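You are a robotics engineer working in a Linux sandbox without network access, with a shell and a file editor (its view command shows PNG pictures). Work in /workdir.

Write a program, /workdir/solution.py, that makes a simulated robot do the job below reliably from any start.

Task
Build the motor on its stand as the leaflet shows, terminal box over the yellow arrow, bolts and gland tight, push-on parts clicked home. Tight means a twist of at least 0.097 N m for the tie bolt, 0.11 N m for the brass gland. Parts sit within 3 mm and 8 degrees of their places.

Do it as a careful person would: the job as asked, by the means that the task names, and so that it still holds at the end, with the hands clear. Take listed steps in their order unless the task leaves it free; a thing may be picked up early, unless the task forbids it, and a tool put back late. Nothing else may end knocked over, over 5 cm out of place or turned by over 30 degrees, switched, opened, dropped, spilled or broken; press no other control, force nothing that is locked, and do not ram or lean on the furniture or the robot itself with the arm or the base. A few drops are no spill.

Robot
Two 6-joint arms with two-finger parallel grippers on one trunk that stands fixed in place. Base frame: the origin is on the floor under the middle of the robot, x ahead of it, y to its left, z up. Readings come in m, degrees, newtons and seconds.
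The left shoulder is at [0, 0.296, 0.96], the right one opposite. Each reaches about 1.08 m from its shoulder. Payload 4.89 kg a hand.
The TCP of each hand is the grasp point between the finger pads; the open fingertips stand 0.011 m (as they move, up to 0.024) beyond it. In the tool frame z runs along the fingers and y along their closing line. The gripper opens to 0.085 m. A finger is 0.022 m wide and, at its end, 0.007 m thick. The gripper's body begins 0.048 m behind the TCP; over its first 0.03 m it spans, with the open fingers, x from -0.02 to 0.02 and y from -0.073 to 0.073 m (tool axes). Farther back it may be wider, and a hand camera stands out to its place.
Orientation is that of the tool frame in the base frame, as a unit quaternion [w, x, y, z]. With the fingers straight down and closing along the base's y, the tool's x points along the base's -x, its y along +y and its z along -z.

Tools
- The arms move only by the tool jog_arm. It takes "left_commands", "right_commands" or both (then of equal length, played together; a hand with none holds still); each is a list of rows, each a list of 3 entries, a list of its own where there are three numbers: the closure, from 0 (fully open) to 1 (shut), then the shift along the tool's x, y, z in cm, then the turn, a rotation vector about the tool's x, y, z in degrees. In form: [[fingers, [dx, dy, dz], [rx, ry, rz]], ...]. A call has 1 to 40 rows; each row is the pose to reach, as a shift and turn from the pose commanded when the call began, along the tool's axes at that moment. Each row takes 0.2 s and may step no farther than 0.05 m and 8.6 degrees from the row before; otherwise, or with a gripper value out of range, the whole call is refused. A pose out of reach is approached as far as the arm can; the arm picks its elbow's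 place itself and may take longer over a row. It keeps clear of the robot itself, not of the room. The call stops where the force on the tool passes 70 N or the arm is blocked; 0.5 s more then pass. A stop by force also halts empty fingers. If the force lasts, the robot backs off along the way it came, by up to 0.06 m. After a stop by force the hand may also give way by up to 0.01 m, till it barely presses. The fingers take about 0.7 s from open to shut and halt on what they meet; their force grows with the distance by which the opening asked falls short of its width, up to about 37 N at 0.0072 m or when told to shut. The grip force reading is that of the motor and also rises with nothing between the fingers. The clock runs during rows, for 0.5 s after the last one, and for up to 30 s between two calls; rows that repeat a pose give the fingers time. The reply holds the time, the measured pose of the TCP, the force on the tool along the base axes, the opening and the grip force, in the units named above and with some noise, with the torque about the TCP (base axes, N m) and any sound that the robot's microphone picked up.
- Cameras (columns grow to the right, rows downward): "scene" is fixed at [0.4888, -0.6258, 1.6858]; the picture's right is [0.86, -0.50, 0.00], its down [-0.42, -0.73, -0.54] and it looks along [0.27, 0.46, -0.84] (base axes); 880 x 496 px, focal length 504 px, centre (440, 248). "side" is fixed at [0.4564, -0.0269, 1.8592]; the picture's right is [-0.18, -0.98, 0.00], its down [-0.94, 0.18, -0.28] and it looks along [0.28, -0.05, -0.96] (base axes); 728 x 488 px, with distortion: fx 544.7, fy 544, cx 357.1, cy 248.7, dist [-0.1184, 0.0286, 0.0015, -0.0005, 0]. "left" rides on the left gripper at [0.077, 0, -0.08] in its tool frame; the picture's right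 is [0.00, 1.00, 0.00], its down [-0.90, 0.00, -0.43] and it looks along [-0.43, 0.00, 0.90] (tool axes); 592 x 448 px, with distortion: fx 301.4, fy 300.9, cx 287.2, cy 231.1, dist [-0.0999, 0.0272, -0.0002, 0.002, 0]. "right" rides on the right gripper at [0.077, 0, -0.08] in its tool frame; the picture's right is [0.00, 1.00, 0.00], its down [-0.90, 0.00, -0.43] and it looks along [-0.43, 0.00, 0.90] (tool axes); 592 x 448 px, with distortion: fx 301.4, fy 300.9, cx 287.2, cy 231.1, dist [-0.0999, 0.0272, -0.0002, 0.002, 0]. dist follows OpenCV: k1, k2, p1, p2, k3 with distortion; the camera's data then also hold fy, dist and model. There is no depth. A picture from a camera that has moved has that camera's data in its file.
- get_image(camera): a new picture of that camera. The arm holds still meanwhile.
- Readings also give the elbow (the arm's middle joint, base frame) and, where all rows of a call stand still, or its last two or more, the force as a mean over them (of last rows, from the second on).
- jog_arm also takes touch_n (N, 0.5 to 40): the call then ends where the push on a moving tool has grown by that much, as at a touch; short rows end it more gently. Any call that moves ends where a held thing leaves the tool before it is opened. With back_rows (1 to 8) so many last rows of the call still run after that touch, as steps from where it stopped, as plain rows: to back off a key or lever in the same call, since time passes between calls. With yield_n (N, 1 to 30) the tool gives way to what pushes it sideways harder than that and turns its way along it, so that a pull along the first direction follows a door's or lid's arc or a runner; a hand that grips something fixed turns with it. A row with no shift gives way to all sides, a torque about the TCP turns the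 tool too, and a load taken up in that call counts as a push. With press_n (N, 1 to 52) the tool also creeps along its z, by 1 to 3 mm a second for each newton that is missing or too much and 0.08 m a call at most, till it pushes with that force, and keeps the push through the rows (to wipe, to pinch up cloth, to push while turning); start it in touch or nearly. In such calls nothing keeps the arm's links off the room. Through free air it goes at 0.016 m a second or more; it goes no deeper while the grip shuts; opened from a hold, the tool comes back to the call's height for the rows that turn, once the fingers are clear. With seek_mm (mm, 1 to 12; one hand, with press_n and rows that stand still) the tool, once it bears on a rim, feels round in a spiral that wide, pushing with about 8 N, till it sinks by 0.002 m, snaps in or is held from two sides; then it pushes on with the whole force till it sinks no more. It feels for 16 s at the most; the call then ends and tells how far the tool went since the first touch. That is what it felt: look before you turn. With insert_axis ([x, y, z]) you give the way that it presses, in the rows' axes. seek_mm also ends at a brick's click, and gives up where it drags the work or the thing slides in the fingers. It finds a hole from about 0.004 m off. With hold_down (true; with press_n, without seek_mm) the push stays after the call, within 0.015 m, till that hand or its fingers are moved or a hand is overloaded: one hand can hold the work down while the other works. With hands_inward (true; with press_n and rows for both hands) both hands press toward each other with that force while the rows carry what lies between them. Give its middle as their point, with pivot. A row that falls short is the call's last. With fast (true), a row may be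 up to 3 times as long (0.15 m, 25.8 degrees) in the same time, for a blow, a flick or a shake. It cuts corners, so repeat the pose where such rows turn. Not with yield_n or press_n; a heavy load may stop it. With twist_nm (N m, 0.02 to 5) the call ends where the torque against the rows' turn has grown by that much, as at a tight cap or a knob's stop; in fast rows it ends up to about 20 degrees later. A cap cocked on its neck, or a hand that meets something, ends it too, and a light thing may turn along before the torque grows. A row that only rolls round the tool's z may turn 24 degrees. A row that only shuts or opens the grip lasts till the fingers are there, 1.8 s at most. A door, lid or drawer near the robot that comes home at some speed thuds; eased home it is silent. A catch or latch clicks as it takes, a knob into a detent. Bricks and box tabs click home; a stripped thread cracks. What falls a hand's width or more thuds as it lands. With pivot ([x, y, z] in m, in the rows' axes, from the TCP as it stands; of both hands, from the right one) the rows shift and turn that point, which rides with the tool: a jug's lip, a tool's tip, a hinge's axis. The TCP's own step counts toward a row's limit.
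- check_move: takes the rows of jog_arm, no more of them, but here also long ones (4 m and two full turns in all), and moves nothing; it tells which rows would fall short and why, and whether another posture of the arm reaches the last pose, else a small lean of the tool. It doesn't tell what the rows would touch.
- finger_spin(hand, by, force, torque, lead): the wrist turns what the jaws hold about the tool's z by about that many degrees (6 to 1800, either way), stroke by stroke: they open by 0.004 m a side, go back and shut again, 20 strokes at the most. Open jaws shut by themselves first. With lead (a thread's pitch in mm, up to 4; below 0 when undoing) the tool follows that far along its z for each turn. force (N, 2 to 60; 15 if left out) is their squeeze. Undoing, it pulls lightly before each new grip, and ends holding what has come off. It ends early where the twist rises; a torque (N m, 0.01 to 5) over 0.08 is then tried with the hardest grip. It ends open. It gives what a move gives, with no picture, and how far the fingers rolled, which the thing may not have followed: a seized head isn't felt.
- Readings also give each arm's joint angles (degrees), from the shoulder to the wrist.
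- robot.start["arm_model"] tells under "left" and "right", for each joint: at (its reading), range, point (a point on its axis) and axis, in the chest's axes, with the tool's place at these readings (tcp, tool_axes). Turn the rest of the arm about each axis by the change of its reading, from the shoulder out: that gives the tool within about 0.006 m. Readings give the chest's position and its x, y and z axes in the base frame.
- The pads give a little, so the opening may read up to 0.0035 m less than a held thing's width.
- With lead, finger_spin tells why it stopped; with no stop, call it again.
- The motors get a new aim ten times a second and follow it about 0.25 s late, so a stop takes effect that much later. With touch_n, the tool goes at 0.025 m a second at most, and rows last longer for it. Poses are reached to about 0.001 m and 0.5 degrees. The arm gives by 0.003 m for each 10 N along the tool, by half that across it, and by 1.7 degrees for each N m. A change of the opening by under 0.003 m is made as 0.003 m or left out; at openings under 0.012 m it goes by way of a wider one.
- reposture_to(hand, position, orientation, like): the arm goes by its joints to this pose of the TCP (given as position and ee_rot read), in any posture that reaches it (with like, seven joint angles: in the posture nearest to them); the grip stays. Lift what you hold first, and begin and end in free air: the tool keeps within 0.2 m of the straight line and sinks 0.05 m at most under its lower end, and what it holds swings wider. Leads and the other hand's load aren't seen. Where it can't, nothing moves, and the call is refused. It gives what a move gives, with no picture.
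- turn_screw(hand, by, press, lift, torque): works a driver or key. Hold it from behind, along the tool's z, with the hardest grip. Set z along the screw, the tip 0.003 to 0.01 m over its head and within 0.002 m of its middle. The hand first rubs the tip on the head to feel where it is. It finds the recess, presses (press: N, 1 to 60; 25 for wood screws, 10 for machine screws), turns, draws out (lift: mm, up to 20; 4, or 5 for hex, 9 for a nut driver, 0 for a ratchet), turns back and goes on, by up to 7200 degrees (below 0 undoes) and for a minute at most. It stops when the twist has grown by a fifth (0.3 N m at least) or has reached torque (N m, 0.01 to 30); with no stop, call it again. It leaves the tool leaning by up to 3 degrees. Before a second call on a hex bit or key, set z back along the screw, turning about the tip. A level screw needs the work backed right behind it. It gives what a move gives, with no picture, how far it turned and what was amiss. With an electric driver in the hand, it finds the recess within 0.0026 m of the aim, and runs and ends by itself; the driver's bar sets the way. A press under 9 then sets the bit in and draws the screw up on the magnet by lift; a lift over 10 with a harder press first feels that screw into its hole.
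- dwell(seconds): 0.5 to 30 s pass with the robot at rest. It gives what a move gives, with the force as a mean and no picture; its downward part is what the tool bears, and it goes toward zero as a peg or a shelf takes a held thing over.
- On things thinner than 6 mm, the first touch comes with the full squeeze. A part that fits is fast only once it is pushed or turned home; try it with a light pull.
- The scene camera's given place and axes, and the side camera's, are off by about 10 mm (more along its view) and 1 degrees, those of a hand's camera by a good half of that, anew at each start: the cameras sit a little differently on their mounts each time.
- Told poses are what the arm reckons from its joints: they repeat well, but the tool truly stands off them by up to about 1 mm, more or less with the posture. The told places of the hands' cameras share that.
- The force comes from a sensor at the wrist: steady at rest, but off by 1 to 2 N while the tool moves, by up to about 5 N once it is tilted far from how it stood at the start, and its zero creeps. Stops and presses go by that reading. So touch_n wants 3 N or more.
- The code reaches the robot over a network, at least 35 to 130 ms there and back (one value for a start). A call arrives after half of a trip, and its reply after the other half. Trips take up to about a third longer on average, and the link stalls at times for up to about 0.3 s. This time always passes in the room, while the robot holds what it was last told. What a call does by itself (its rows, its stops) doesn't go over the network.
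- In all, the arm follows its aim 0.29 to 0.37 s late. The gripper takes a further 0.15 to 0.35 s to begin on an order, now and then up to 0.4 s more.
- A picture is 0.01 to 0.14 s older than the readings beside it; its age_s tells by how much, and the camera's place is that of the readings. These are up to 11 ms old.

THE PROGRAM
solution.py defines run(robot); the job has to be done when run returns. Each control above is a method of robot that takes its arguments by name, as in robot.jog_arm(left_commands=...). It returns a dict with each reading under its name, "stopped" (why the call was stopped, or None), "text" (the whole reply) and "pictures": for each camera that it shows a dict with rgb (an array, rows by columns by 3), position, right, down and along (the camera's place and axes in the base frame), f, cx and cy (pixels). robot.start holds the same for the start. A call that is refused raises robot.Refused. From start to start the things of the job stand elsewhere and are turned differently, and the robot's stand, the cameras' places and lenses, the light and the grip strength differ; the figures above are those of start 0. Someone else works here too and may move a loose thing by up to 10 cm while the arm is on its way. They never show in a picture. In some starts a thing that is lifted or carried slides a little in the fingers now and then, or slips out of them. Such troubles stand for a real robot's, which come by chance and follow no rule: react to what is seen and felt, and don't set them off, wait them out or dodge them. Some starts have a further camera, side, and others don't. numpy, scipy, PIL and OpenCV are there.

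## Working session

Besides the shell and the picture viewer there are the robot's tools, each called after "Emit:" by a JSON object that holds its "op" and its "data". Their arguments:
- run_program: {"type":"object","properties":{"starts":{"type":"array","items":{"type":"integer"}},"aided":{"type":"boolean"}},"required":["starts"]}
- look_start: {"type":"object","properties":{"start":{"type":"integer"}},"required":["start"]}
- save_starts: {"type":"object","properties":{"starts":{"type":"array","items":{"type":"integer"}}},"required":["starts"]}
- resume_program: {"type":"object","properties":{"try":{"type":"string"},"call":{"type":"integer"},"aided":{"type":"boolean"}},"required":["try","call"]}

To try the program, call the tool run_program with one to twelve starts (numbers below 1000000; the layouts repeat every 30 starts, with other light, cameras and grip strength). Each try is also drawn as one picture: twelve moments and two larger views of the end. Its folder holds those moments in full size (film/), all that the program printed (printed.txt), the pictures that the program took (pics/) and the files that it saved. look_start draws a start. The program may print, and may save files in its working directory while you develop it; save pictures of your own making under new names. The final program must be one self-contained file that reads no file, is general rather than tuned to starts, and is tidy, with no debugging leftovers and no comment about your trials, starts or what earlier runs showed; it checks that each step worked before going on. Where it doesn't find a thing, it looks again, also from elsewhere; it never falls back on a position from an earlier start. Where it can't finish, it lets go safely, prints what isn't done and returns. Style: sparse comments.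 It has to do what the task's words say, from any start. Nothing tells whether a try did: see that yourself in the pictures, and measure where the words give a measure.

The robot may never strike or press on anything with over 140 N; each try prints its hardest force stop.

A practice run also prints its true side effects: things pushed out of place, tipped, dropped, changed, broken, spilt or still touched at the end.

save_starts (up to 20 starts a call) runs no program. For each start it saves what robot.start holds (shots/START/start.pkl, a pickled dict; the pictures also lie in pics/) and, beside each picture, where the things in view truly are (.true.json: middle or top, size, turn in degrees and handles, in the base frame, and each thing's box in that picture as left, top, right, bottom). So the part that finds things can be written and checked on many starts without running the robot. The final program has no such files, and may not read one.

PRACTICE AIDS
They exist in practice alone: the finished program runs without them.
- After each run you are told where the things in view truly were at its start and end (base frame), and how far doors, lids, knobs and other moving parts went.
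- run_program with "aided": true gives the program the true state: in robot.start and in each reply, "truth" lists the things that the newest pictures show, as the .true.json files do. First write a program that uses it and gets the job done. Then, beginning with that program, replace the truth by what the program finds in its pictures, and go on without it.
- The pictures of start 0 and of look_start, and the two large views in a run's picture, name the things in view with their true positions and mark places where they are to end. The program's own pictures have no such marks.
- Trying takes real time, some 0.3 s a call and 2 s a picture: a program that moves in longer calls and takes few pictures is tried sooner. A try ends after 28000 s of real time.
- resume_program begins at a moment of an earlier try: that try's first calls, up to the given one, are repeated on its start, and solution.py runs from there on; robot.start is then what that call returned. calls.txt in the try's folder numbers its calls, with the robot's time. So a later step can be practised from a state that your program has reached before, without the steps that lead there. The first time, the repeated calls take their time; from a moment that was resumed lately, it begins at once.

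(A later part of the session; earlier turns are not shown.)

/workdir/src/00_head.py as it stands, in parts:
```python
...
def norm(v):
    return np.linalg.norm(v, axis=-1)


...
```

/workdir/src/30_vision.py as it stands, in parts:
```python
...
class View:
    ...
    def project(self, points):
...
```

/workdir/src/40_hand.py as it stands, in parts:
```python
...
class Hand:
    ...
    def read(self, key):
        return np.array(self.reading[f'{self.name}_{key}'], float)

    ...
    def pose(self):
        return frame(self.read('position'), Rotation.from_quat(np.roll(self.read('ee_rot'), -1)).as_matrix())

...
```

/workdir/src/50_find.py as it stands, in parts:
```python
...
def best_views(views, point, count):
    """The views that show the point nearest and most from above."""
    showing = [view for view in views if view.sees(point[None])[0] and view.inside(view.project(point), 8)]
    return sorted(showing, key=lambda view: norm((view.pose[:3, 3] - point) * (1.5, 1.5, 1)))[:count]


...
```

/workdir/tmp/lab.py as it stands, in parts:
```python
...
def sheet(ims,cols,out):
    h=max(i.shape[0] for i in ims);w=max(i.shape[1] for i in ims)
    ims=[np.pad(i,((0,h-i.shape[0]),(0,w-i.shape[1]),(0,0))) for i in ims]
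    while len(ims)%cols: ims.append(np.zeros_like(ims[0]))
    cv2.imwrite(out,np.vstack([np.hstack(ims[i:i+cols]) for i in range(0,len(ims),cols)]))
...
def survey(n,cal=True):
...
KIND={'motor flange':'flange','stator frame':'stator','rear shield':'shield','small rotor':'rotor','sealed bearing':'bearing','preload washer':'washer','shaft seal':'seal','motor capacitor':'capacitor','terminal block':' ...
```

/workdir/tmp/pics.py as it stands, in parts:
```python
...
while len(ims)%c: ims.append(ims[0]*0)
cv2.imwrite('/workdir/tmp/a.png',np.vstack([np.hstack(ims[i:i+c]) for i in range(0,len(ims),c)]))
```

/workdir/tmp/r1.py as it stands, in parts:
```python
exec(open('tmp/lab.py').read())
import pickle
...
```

Emit:
{"op": "run_program", "data": {"starts": [17,18,20,21,23,26,27,28,29], "aided": true}}

```text
start 17: the program ran to its end; ended at 194 s after 40 calls; force stops 0; side effects: none; picture: runs/023_start17/film.png
truly, at the start (base frame, m): motor flange middle [0.73, 0.379, 0.735], turned 180.0 degrees; stator frame middle [0.921, 0.374, 0.765], turned -158.0 degrees; rear shield middle [0.722, 0.547, 0.738], turned 30.0 degrees; small rotor middle [0.657, 0.133, 0.813], turned -43.0 degrees; sealed bearing middle [0.658, 0.019, 0.752], turned -90.0 degrees; sealed bearing middle [0.658, -0.041, 0.752], turned -90.0 degrees; preload washer middle [0.658, -0.101, 0.749], turned -90.0 degrees; shaft seal middle [0.658, -0.156, 0.751], turned -90.0 degrees; motor capacitor middle [0.717, -0.312, 0.753], turned 3.0 degrees; terminal block middle [0.777, -0.18, 0.752], turned -67.0 degrees; tie bolt middle [0.843, -0.06, 0.784], turned -90.0 degrees; tie bolt middle [0.843, -0.108, 0.784], turned -90.0 degrees; tie bolt middle [0.843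, -0.156, 0.784], turned -90.0 degrees; tie bolt middle [0.843, -0.204, 0.784], turned -90.0 degrees; brass gland middle [0.805, -0.112, 0.745], turned -62.0 degrees; terminal box lid middle [0.922, 0.006, 0.736], turned 168.0 degrees
truly, at the end (base frame, m): motor flange middle [0.73, 0.379, 0.735], turned 180.0 degrees; stator frame middle [0.921, 0.374, 0.765], turned -158.0 degrees; rear shield middle [0.722, 0.547, 0.738], turned 30.0 degrees; small rotor middle [0.657, 0.133, 0.813], turned -43.0 degrees; sealed bearing middle [0.658, 0.019, 0.752], turned -90.0 degrees; sealed bearing middle [0.658, -0.041, 0.752], turned -90.0 degrees; preload washer middle [0.658, -0.101, 0.749], turned -90.0 degrees; shaft seal middle [0.658, -0.156, 0.751], turned -90.0 degrees; motor capacitor middle [0.717, -0.312, 0.753], turned 3.0 degrees; terminal block middle [0.777, -0.18, 0.752], turned -67.0 degrees; tie bolt middle [0.843, -0.06, 0.784], turned -90.0 degrees; tie bolt middle [0.843, -0.108, 0.784], turned -90.0 degrees; tie bolt middle [0.843, -0.156, 0.784], turned -90.0 degrees; tie bolt middle [0.843, -0.204, 0.784], turned -90.0 degrees; brass gland middle [0.805, -0.112, 0.745], turned -62.0 degrees; terminal box lid middle [0.922, 0.006, 0.736], turned 168.0 degrees

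start 18: the program ran to its end; ended at 193 s after 40 calls; force stops 0; side effects: none; picture: runs/023_start18/film.png
truly, at the start (base frame, m): motor flange middle [0.963, 0.207, 0.735], turned 140.0 degrees; stator frame middle [0.847, 0.471, 0.765], turned 90.0 degrees; rear shield middle [0.684, 0.585, 0.738], turned -127.0 degrees; small rotor middle [0.834, -0.269, 0.813], turned -165.0 degrees; sealed bearing middle [0.685, 0.04, 0.752], turned -90.0 degrees; sealed bearing middle [0.685, -0.02, 0.752], turned -90.0 degrees; preload washer middle [0.685, -0.08, 0.749], turned -90.0 degrees; shaft seal middle [0.685, -0.135, 0.751], turned -90.0 degrees; motor capacitor middle [0.65, -0.249, 0.753], turned -20.0 degrees; terminal block middle [0.647, 0.259, 0.742], turned -131.0 degrees; tie bolt middle [0.87, -0.04, 0.784], turned -90.0 degrees; tie bolt middle [0.87, -0.088, 0.784], turned -90.0 degrees; tie bolt middle [0.87, -0.136, 0.784], turned -90.0 degrees; tie bolt middle [0.87, -0.184, 0.784], turned -90.0 degrees; brass gland middle [0.647, 0.1, 0.735], turned -61.0 degrees; terminal box lid middle [0.756, -0.236, 0.743], turned 109.0 degrees
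truly, at the end (base frame, m): motor flange middle [0.963, 0.207, 0.735], turned 140.0 degrees; stator frame middle [0.847, 0.471, 0.765], turned 90.0 degrees; rear shield middle [0.684, 0.585, 0.738], turned -127.0 degrees; small rotor middle [0.834, -0.269, 0.813], turned -165.0 degrees; sealed bearing middle [0.685, 0.04, 0.752], turned -90.0 degrees; sealed bearing middle [0.685, -0.02, 0.752], turned -90.0 degrees; preload washer middle [0.685, -0.08, 0.749], turned -90.0 degrees; shaft seal middle [0.685, -0.135, 0.751], turned -90.0 degrees; motor capacitor middle [0.65, -0.249, 0.753], turned -20.0 degrees; terminal block middle [0.647, 0.259, 0.742], turned -131.0 degrees; tie bolt middle [0.87, -0.04, 0.784], turned -90.0 degrees; tie bolt middle [0.87, -0.088, 0.784], turned -90.0 degrees; tie bolt middle [0.87, -0.136, 0.784], turned -90.0 degrees; tie bolt middle [0.87, -0.184, 0.784], turned -90.0 degrees; brass gland middle [0.647, 0.1, 0.735], turned -61.0 degrees; terminal box lid middle [0.756, -0.236, 0.743], turned 109.0 degrees

start 20: the program ran to its end; ended at 196 s after 40 calls; force stops 0; side effects: none; picture: runs/023_start20/film.png
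truly, at the start (base frame, m): motor flange middle [0.698, 0.207, 0.735], turned 166.0 degrees; stator frame middle [0.87, 0.307, 0.765], turned 95.0 degrees; rear shield middle [0.691, 0.425, 0.738], turned -133.0 degrees; small rotor middle [0.944, -0.059, 0.813], turned 33.0 degrees; sealed bearing middle [0.665, -0.106, 0.752], turned -88.0 degrees; sealed bearing middle [0.667, -0.166, 0.752], turned -88.0 degrees; preload washer middle [0.67, -0.226, 0.749], turned -88.0 degrees; shaft seal middle [0.672, -0.281, 0.751], turned -88.0 degrees; motor capacitor middle [0.683, -0.45, 0.753], turned 111.0 degrees; terminal block middle [0.941, -0.373, 0.742], turned 9.0 degrees; tie bolt middle [0.853, -0.179, 0.784], turned -88.0 degrees; tie bolt middle [0.855, -0.227, 0.784], turned -88.0 degrees; tie bolt middle [0.857, -0.275, 0.784], turned -88.0 degrees; tie bolt middle [0.859, -0.323, 0.784], turned -88.0 degrees; brass gland middle [0.756, -0.233, 0.745], turned 29.0 degrees; terminal box lid middle [1.015, -0.157, 0.736], turned 116.0 degrees
truly, at the end (base frame, m): motor flange middle [0.698, 0.207, 0.735], turned 166.0 degrees; stator frame middle [0.87, 0.307, 0.765], turned 95.0 degrees; rear shield middle [0.691, 0.425, 0.738], turned -133.0 degrees; small rotor middle [0.944, -0.059, 0.813], turned 33.0 degrees; sealed bearing middle [0.665, -0.106, 0.752], turned -88.0 degrees; sealed bearing middle [0.667, -0.166, 0.752], turned -88.0 degrees; preload washer middle [0.67, -0.226, 0.749], turned -88.0 degrees; shaft seal middle [0.672, -0.281, 0.751], turned -88.0 degrees; motor capacitor middle [0.683, -0.45, 0.753], turned 111.0 degrees; terminal block middle [0.941, -0.373, 0.742], turned 9.0 degrees; tie bolt middle [0.853, -0.179,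 0.784], turned -88.0 degrees; tie bolt middle [0.855, -0.227, 0.784], turned -88.0 degrees; tie bolt middle [0.857, -0.275, 0.784], turned -88.0 degrees; tie bolt middle [0.859, -0.323, 0.784], turned -88.0 degrees; brass gland middle [0.756, -0.233, 0.745], turned 29.0 degrees; terminal box lid middle [1.015, -0.157, 0.736], turned 116.0 degrees

start 21: the program ran to its end; ended at 198 s after 40 calls; force stops 0; side effects: none; picture: runs/023_start21/film.png
truly, at the start (base frame, m): motor flange middle [0.704, 0.143, 0.735], turned 112.0 degrees; stator frame middle [0.901, 0.202, 0.765], turned 13.0 degrees; rear shield middle [0.677, 0.309, 0.738], turned 79.0 degrees; small rotor middle [0.78, -0.122, 0.813], turned 3.0 degrees; sealed bearing middle [0.666, -0.183, 0.752], turned -89.0 degrees; sealed bearing middle [0.667, -0.243, 0.752], turned -89.0 degrees; preload washer middle [0.668, -0.303, 0.749], turned -89.0 degrees; shaft seal middle [0.669, -0.358, 0.751], turned -89.0 degrees; motor capacitor middle [0.614, -0.034, 0.753], turned 79.0 degrees; terminal block middle [0.957, -0.163, 0.742], turned -165.0 degrees; tie bolt middle [0.853, -0.26, 0.784], turned -89.0 degrees; tie bolt middle [0.854, -0.308, 0.784], turned -89.0 degrees; tie bolt middle [0.854, -0.356, 0.784], turned -89.0 degrees; tie bolt middle [0.855, -0.404, 0.784], turned -89.0 degrees; brass gland middle [0.954, -0.238, 0.735], turned -43.0 degrees; terminal box lid middle [0.954, -0.013, 0.736], turned 36.0 degrees
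truly, at the end (base frame, m): motor flange middle [0.704, 0.143, 0.735], turned 112.0 degrees; stator frame middle [0.901, 0.202, 0.765], turned 13.0 degrees; rear shield middle [0.677, 0.309, 0.738], turned 79.0 degrees; small rotor middle [0.78, -0.122, 0.813], turned 3.0 degrees; sealed bearing middle [0.666, -0.183, 0.752], turned -89.0 degrees; sealed bearing middle [0.667, -0.243, 0.752], turned -89.0 degrees; preload washer middle [0.668, -0.303, 0.749], turned -89.0 degrees; shaft seal middle [0.669, -0.358, 0.751], turned -89.0 degrees; motor capacitor middle [0.614, -0.034, 0.753], turned 79.0 degrees; terminal block middle [0.957, -0.163, 0.742], turned -165.0 degrees; tie bolt middle [0.853, -0.26, 0.784], turned -89.0 degrees; tie bolt middle [0.854, -0.308, 0.784], turned -89.0 degrees; tie bolt middle [0.854, -0.356, 0.784], turned -89.0 degrees; tie bolt middle [0.855, -0.404, 0.784], turned -89.0 degrees; brass gland middle [0.954, -0.238, 0.735], turned -43.0 degrees; terminal box lid middle [0.954, -0.013, 0.736], turned 36.0 degrees

start 23: the program ran to its end; ended at 194 s after 40 calls; force stops 0; side effects: none; picture: runs/023_start23/film.png
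truly, at the start (base frame, m): motor flange middle [0.71, 0.274, 0.735], turned -36.0 degrees; stator frame middle [0.97, 0.263, 0.765], turned -173.0 degrees; rear shield middle [0.682, 0.513, 0.738], turned 43.0 degrees; small rotor middle [0.805, -0.383, 0.813], turned -103.0 degrees; sealed bearing middle [0.701, -0.053, 0.752], turned -89.0 degrees; sealed bearing middle [0.702, -0.113, 0.752], turned -89.0 degrees; preload washer middle [0.703, -0.173, 0.749], turned -89.0 degrees; shaft seal middle [0.703, -0.228, 0.751], turned -89.0 degrees; motor capacitor middle [0.853, 0.173, 0.763], turned 72.0 degrees; terminal block middle [0.996, -0.049, 0.742], turned 129.0 degrees; tie bolt middle [0.887, -0.131, 0.784], turned -89.0 degrees; tie bolt middle [0.888, -0.179, 0.784], turned -89.0 degrees; tie bolt middle [0.888, -0.227, 0.784], turned -89.0 degrees; tie bolt middle [0.889, -0.275, 0.784], turned -89.0 degrees; brass gland middle [0.919, -0.347, 0.735], turned -105.0 degrees; terminal box lid middle [0.659, 0.023, 0.736], turned 91.0 degrees
truly, at the end (base frame, m): motor flange middle [0.71, 0.274, 0.735], turned -36.0 degrees; stator frame middle [0.97, 0.263, 0.765], turned -173.0 degrees; rear shield middle [0.682, 0.513, 0.738], turned 43.0 degrees; small rotor middle [0.805, -0.383, 0.813], turned -103.0 degrees; sealed bearing middle [0.701, -0.053, 0.752], turned -89.0 degrees; sealed bearing middle [0.702, -0.113, 0.752], turned -89.0 degrees; preload washer middle [0.703, -0.173, 0.749], turned -89.0 degrees; shaft seal middle [0.703, -0.228, 0.751], turned -89.0 degrees; motor capacitor middle [0.853, 0.173, 0.763], turned 72.0 degrees; terminal block middle [0.996, -0.049, 0.742], turned 129.0 degrees; tie bolt middle [0.887, -0.131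, 0.784], turned -89.0 degrees; tie bolt middle [0.888, -0.179, 0.784], turned -89.0 degrees; tie bolt middle [0.888, -0.227, 0.784], turned -89.0 degrees; tie bolt middle [0.889, -0.275, 0.784], turned -89.0 degrees; brass gland middle [0.919, -0.347, 0.735], turned -105.0 degrees; terminal box lid middle [0.659, 0.023, 0.736], turned 91.0 degrees

start 26: the program ran to its end; ended at 194 s after 40 calls; force stops 0; side effects: none; picture: runs/023_start26/film.png
truly, at the start (base frame, m): motor flange middle [0.744, 0.273, 0.735], turned 13.0 degrees; stator frame middle [1.018, 0.239, 0.765], turned -5.0 degrees; rear shield middle [0.708, 0.458, 0.738], turned 81.0 degrees; small rotor middle [0.972, -0.304, 0.813], turned 7.0 degrees; sealed bearing middle [0.735, -0.11, 0.752], turned -90.0 degrees; sealed bearing middle [0.735, -0.17, 0.752], turned -90.0 degrees; preload washer middle [0.735, -0.23, 0.749], turned -90.0 degrees; shaft seal middle [0.735, -0.285, 0.751], turned -90.0 degrees; motor capacitor middle [0.9, 0.187, 0.753], turned -69.0 degrees; terminal block middle [0.743, -0.356, 0.752], turned 108.0 degrees; tie bolt middle [0.92, -0.19, 0.784], turned -90.0 degrees; tie bolt middle [0.92, -0.238, 0.784], turned -90.0 degrees; tie bolt middle [0.92, -0.286, 0.784], turned -90.0 degrees; tie bolt middle [0.92, -0.334, 0.784], turned -90.0 degrees; brass gland middle [0.677, -0.277, 0.735], turned -113.0 degrees; terminal box lid middle [0.803, -0.309, 0.746], turned -50.0 degrees
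truly, at the end (base frame, m): motor flange middle [0.744, 0.273, 0.735], turned 13.0 degrees; stator frame middle [1.018, 0.239, 0.765], turned -5.0 degrees; rear shield middle [0.708, 0.458, 0.738], turned 81.0 degrees; small rotor middle [0.972, -0.304, 0.813], turned 7.0 degrees; sealed bearing middle [0.735, -0.11, 0.752], turned -90.0 degrees; sealed bearing middle [0.735, -0.17, 0.752], turned -90.0 degrees; preload washer middle [0.735, -0.23, 0.749], turned -90.0 degrees; shaft seal middle [0.735, -0.285, 0.751], turned -90.0 degrees; motor capacitor middle [0.9, 0.187, 0.753], turned -69.0 degrees; terminal block middle [0.743, -0.356, 0.752], turned 108.0 degrees; tie bolt middle [0.92, -0.19, 0.784], turned -90.0 degrees; tie bolt middle [0.92, -0.238, 0.784], turned -90.0 degrees; tie bolt middle [0.92, -0.286, 0.784], turned -90.0 degrees; tie bolt middle [0.92, -0.334, 0.784], turned -90.0 degrees; brass gland middle [0.677, -0.277, 0.735], turned -113.0 degrees; terminal box lid middle [0.803, -0.309, 0.746], turned -50.0 degrees

start 27: the program ran to its end; ended at 193 s after 40 calls; force stops 0; side effects: none; picture: runs/023_start27/film.png
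truly, at the start (base frame, m): motor flange middle [0.653, 0.28, 0.735], turned 136.0 degrees; stator frame middle [0.959, 0.37, 0.765], turned 68.0 degrees; rear shield middle [0.767, 0.594, 0.738], turned -113.0 degrees; small rotor middle [0.604, 0.029, 0.813], turned -77.0 degrees; sealed bearing middle [0.66, 0.041, 0.752], turned -89.0 degrees; sealed bearing middle [0.662, -0.019, 0.752], turned -89.0 degrees; preload washer middle [0.663, -0.079, 0.749], turned -89.0 degrees; shaft seal middle [0.664, -0.134, 0.751], turned -89.0 degrees; motor capacitor middle [0.941, 0.182, 0.753], turned 122.0 degrees; terminal block middle [0.957, -0.058, 0.742], turned -122.0 degrees; tie bolt middle [0.847, -0.034, 0.784], turned -89.0 degrees; tie bolt middle [0.848, -0.082, 0.784], turned -89.0 degrees; tie bolt middle [0.849, -0.13, 0.784], turned -89.0 degrees; tie bolt middle [0.85, -0.178, 0.784], turned -89.0 degrees; brass gland middle [0.715, 0.096, 0.735], turned -179.0 degrees; terminal box lid middle [0.835, 0.079, 0.746], turned -24.0 degrees
truly, at the end (base frame, m): motor flange middle [0.653, 0.28, 0.735], turned 136.0 degrees; stator frame middle [0.959, 0.37, 0.765], turned 68.0 degrees; rear shield middle [0.767, 0.594, 0.738], turned -113.0 degrees; small rotor middle [0.604, 0.029, 0.813], turned -77.0 degrees; sealed bearing middle [0.66, 0.041, 0.752], turned -89.0 degrees; sealed bearing middle [0.662, -0.019, 0.752], turned -89.0 degrees; preload washer middle [0.663, -0.079, 0.749], turned -89.0 degrees; shaft seal middle [0.664, -0.134, 0.751], turned -89.0 degrees; motor capacitor middle [0.941, 0.182, 0.753], turned 122.0 degrees; terminal block middle [0.957, -0.058, 0.742], turned -122.0 degrees; tie bolt middle [0.847, -0.034,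 0.784], turned -89.0 degrees; tie bolt middle [0.848, -0.082, 0.784], turned -89.0 degrees; tie bolt middle [0.849, -0.13, 0.784], turned -89.0 degrees; tie bolt middle [0.85, -0.178, 0.784], turned -89.0 degrees; brass gland middle [0.715, 0.096, 0.735], turned -179.0 degrees; terminal box lid middle [0.835, 0.079, 0.746], turned -24.0 degrees

start 28: the program ran to its end; ended at 195 s after 40 calls; force stops 0; side effects: none; picture: runs/023_start28/film.png
truly, at the start (base frame, m): motor flange middle [0.709, 0.253, 0.735], turned 8.0 degrees; stator frame middle [0.89, 0.267, 0.765], turned -165.0 degrees; rear shield middle [0.703, 0.447, 0.738], turned -129.0 degrees; small rotor middle [0.962, -0.371, 0.813], turned 142.0 degrees; sealed bearing middle [0.682, -0.09, 0.752], turned -90.0 degrees; sealed bearing middle [0.681, -0.15, 0.752], turned -90.0 degrees; preload washer middle [0.681, -0.21, 0.749], turned -90.0 degrees; shaft seal middle [0.681, -0.265, 0.751], turned -90.0 degrees; motor capacitor middle [0.701, 0.059, 0.753], turned 76.0 degrees; terminal block middle [0.977, -0.202, 0.742], turned -47.0 degrees; tie bolt middle [0.866, -0.171, 0.784], turned -90.0 degrees; tie bolt middle [0.866, -0.219, 0.784], turned -90.0 degrees; tie bolt middle [0.866, -0.267, 0.784], turned -90.0 degrees; tie bolt middle [0.865, -0.315, 0.784], turned -90.0 degrees; brass gland middle [0.679, -0.373, 0.735], turned 151.0 degrees; terminal box lid middle [0.952, 0.057, 0.736], turned 20.0 degrees
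truly, at the end (base frame, m): motor flange middle [0.709, 0.253, 0.735], turned 8.0 degrees; stator frame middle [0.89, 0.267, 0.765], turned -165.0 degrees; rear shield middle [0.703, 0.447, 0.738], turned -129.0 degrees; small rotor middle [0.962, -0.371, 0.813], turned 142.0 degrees; sealed bearing middle [0.682, -0.09, 0.752], turned -90.0 degrees; sealed bearing middle [0.681, -0.15, 0.752], turned -90.0 degrees; preload washer middle [0.681, -0.21, 0.749], turned -90.0 degrees; shaft seal middle [0.681, -0.265, 0.751], turned -90.0 degrees; motor capacitor middle [0.701, 0.059, 0.753], turned 76.0 degrees; terminal block middle [0.977, -0.202, 0.742], turned -47.0 degrees; tie bolt middle [0.866, -0.171, 0.784], turned -90.0 degrees; tie bolt middle [0.866, -0.219, 0.784], turned -90.0 degrees; tie bolt middle [0.866, -0.267, 0.784], turned -90.0 degrees; tie bolt middle [0.865, -0.315, 0.784], turned -90.0 degrees; brass gland middle [0.679, -0.373, 0.735], turned 151.0 degrees; terminal box lid middle [0.952, 0.057, 0.736], turned 20.0 degrees

start 29: the program ran to its end; ended at 195 s after 40 calls; force stops 0; side effects: none; picture: runs/023_start29/film.png
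truly, at the start (base frame, m): motor flange middle [0.702, 0.322, 0.735], turned 105.0 degrees; stator frame middle [0.929, 0.293, 0.765], turned -150.0 degrees; rear shield middle [0.731, 0.575, 0.738], turned 93.0 degrees; small rotor middle [0.747, -0.005, 0.754], turned -68.0 degrees; sealed bearing middle [0.685, -0.06, 0.752], turned -90.0 degrees; sealed bearing middle [0.685, -0.12, 0.752], turned -90.0 degrees; preload washer middle [0.685, -0.18, 0.749], turned -90.0 degrees; shaft seal middle [0.685, -0.235, 0.751], turned -90.0 degrees; motor capacitor middle [0.897, -0.087, 0.763], turned -156.0 degrees; terminal block middle [0.772, 0.207, 0.741], turned -76.0 degrees; tie bolt middle [0.87, -0.14, 0.784], turned -90.0 degrees; tie bolt middle [0.87, -0.188, 0.784], turned -90.0 degrees; tie bolt middle [0.87, -0.236, 0.784], turned -90.0 degrees; tie bolt middle [0.87, -0.284, 0.784], turned -90.0 degrees; brass gland middle [0.634, -0.365, 0.735], turned -12.0 degrees; terminal box lid middle [0.966, -0.102, 0.736], turned -94.0 degrees
truly, at the end (base frame, m): motor flange middle [0.702, 0.322, 0.735], turned 105.0 degrees; stator frame middle [0.929, 0.293, 0.765], turned -150.0 degrees; rear shield middle [0.731, 0.575, 0.738], turned 93.0 degrees; small rotor middle [0.747, -0.005, 0.754], turned -68.0 degrees; sealed bearing middle [0.685, -0.06, 0.752], turned -90.0 degrees; sealed bearing middle [0.685, -0.12, 0.752], turned -90.0 degrees; preload washer middle [0.685, -0.18, 0.749], turned -90.0 degrees; shaft seal middle [0.685, -0.235, 0.751], turned -90.0 degrees; motor capacitor middle [0.897, -0.087, 0.763], turned -156.0 degrees; terminal block middle [0.772, 0.207, 0.741], turned -76.0 degrees; tie bolt middle [0.87, -0.14,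 0.784], turned -90.0 degrees; tie bolt middle [0.87, -0.188, 0.784], turned -90.0 degrees; tie bolt middle [0.87, -0.236, 0.784], turned -90.0 degrees; tie bolt middle [0.87, -0.284, 0.784], turned -90.0 degrees; brass gland middle [0.634, -0.365, 0.735], turned -12.0 degrees; terminal box lid middle [0.966, -0.102, 0.736], turned -94.0 degrees
```

```bash
cd /workdir && export OMP_NUM_THREADS=1 && time python tmp/f1.py 2>&1 | sort -n | sed -E 's/(tray|flan|cowl|stat|shie|fan|roto|capa|bloc|lid|glan|stan) /\1/g'
```

```text
0: tray1.15(4) stan1.15(-90) flan1.23 cowl1.19 stat1.04 shie1.18 fan1.17 roto0.87 capa1.15 bloc1.28 lid1.21 glan0.95 22s
1: tray1.16(-0) stan1.12(-90) flan1.20 cowl1.18 stat1.11 shie1.17 fan1.22 roto0.81 capa1.16 bloc1.25 lid1.15 glan1.00[d1 t-6] 22s
2: tray1.18(-1) stan1.10(-90) flan1.17 cowl1.19 stat1.07 shie1.12 fan1.03 roto0.90 capa1.23 bloc1.17 lid1.18 glan0.93 20s
3: tray1.19(-0) stan1.13(-90) flan1.13 cowl1.16 stat1.12 shie1.14 fan1.29 roto0.77 capa1.18 bloc1.19 lid1.26 glan0.99 22s
4: tray1.22(0) stan0.98(-90) flan1.12 cowl1.19 stat0.99 shie1.13 fan1.19 roto0.76 capa1.04 bloc1.17 lid1.21 glan1.07[d1 t-7] 21s
5: tray1.08(-0) stan1.11(-90) flan1.08 cowl1.15 stat1.01 shie1.15 fan1.22 roto0.83 capa0.39[d458 t86] bloc1.10 lid1.22 glan0.84 23s
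6: tray1.17(2) stan1.09(-90) flan1.10 cowl1.14 stat1.14 shie1.10 fan1.18 roto0.93 capa1.13 bloc1.19 lid1.13 glan0.85 23s
7: tray1.10(2) stan1.17(-90) flan1.13 cowl1.19 stat1.04 shie1.15 fan1.20 roto0.81 capa0.51[d648 t99] bloc1.25[d1 t179] lid1.25 glan1.00 23s
8: tray1.19(0) stan1.06(-90) flan1.09 cowl1.10 stat0.98 shie1.16 fan1.23 roto0.81 capa1.10 bloc1.29[d1 t140] lid1.26 glan0.92 23s
9: tray1.08(3) stan1.20(-90) flan1.12 cowl1.14 stat1.09 shie1.13 fan1.19 roto0.89 capa1.22 bloc1.29 lid1.16 glan1.03 22s
10: tray1.17(-0) stan1.15(-90) flan1.16 cowl1.23 stat1.06 shie1.20 fan1.28 roto0.43[d609 t-78] capa1.09 bloc1.30 lid1.30 glan0.92 23s
11: tray1.17(0) stan1.14(-90) flan1.17 cowl1.17 stat1.11 shie1.19 fan1.26 roto0.82 capa1.07 bloc1.27[d1 t140] lid1.21 glan1.05 22s
12: tray1.05(0) stan1.18(-90) flan1.12 cowl1.13 stat1.10 shie1.15 fan1.22 roto0.85 capa1.11 bloc1.19[d0 t179] lid1.23 glan0.99 22s
13: tray1.19(-1) stan1.13(-90) flan1.07 cowl1.22 stat1.09 shie1.11 fan1.24 roto0.44[d573 t-76] capa0.34[d486 t9] bloc1.21 lid1.23 glan0.95 21s
14: tray1.13(5) stan1.11(-90) flan1.16 cowl1.20 stat1.11 shie1.21 fan1.22 roto0.43[d505 t-80] capa1.19 bloc1.22[d1 t179] lid1.25 glan1.15 21s
15: tray1.11(-0) stan1.05(-90) flan1.16 cowl1.18 stat1.05 shie1.16 fan1.24 roto0.38[d746 t-79] capa1.20 bloc1.21[d2 t179] lid1.26 glan0.97 20s
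16: tray1.12(0) stan1.08(-90) flan0.93 cowl1.20 stat1.04 shie0.99 fan1.21 roto0.38[d574 t19] capa1.09 bloc1.11 lid1.22 glan0.86 21s
17: tray1.12(-0) stan1.12(-90) flan1.17 cowl1.15 stat1.13 shie1.20 fan1.26 roto0.79 capa1.12 bloc1.26[d1 t179] lid1.28 glan1.07 22s
18: tray1.16(-0) stan1.14(-90) flan1.03 cowl1.20 stat1.04 shie1.12 fan1.26 roto0.80 capa1.10 bloc1.16 lid0.84[d11 t70] glan1.00 23s
19: tray1.19(-3) stan1.11(-90) flan1.11 cowl1.20 stat1.06 shie1.13 fan1.09 roto0.79 capa1.15 bloc1.27 lid1.22 glan0.88 22s
20: tray1.09(2) stan1.17(-90) flan1.16 cowl1.21 stat1.12 shie1.16 fan1.28 roto0.85 capa1.18 bloc1.29[d1 t180] lid1.24 glan1.11 22s
21: tray1.15(1) stan1.16(-90) flan1.19 cowl1.23 stat1.11 shie1.10 fan1.20 roto0.80 capa1.03 bloc1.28[d1 t179] lid1.26 glan0.96 21s
22: tray1.08(-0) stan1.16(-90) flan1.13 cowl1.14 stat1.09[d3 t0] shie1.09 fan1.21 roto0.88 capa1.02 bloc1.20[d1 t179] lid1.21 glan1.02 25s
23: tray1.20(1) stan1.14(-90) flan1.05 cowl1.19 stat1.10 shie1.18 fan1.18 roto0.76 capa0.36[d428 t90] bloc1.27 lid1.22 glan0.98 22s
24: tray1.15(-0) stan1.10(-90) flan1.13 cowl1.15 stat1.10 shie1.06 fan1.24 roto0.41[d652 t-80] capa1.06 bloc1.30 lid1.27 glan0.97 23s
25: tray1.20(-1) stan1.02(-90) flan1.07 cowl1.19 stat1.04 shie1.13 fan1.27 roto0.83 capa1.09 bloc1.22 lid1.18 glan1.01 22s
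26: tray1.10(-0) stan1.22(-90) flan1.13 cowl1.20 stat1.04 shie1.16 fan1.22 roto0.89 capa1.19 bloc1.16 lid1.26 glan1.02 24s
27: tray1.12(1) stan1.18(-90) flan1.03 cowl1.14 stat1.14 shie1.18 fan1.25 roto0.43[d621 t103] capa1.09 bloc1.23 lid0.89[d6 t2] glan0.94[d2 t7] 28s
28: tray1.17(-1) stan1.10(-90) flan0.99 cowl1.15 stat1.07 shie1.05 fan1.24 roto0.24[d638 t12] capa1.22 bloc1.22 lid1.21 glan1.04 25s
29: tray1.17(-0) stan1.13(-90) flan1.05 cowl1.20 stat1.12 shie1.16 fan1.30 roto0.86 capa1.11 bloc1.26 lid1.20 glan1.10 26s
real	6m1.700s
user	11m49.460s
sys	0m0.465s
```

```bash
cd /workdir && export OMP_NUM_THREADS=1 && cat > tmp/v1.py <<'E'
exec(open('tmp/lab.py').read())
ims=[]
for a in sys.argv[1:]:
    n,kind=a.split(':'); hands,views,truth=survey(int(n))
    t=[x for x in truth if KIND[x['name']]==kind][0]; c=np.array(t['centre'])
    for v in best_views(views,c,2):
        p=v.project(c); h=int(max(0.62*max(t['size'])*300/norm(v.pose[:3,3]-c),28))
        im=cv2.getRectSubPix(v.rgb[...,::-1].copy(),(2*h,2*h),tuple(p)); im=cv2.resize(im,(220,220),interpolation=cv2.INTER_CUBIC)
        cv2.putText(im,a,(3,12),0,0.45,(0,0,255),1); ims.append(im)
sheet(ims,8,'tmp/a.png')
E
python tmp/v1.py 5:capacitor 7:capacitor 13:capacitor 23:capacitor 10:rotor 13:rotor 14:rotor 24:rotor 16:rotor 27:rotor 28:rotor 18:lid 27:lid 7:block 8:block 12:block
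```

```text
(no output)
```

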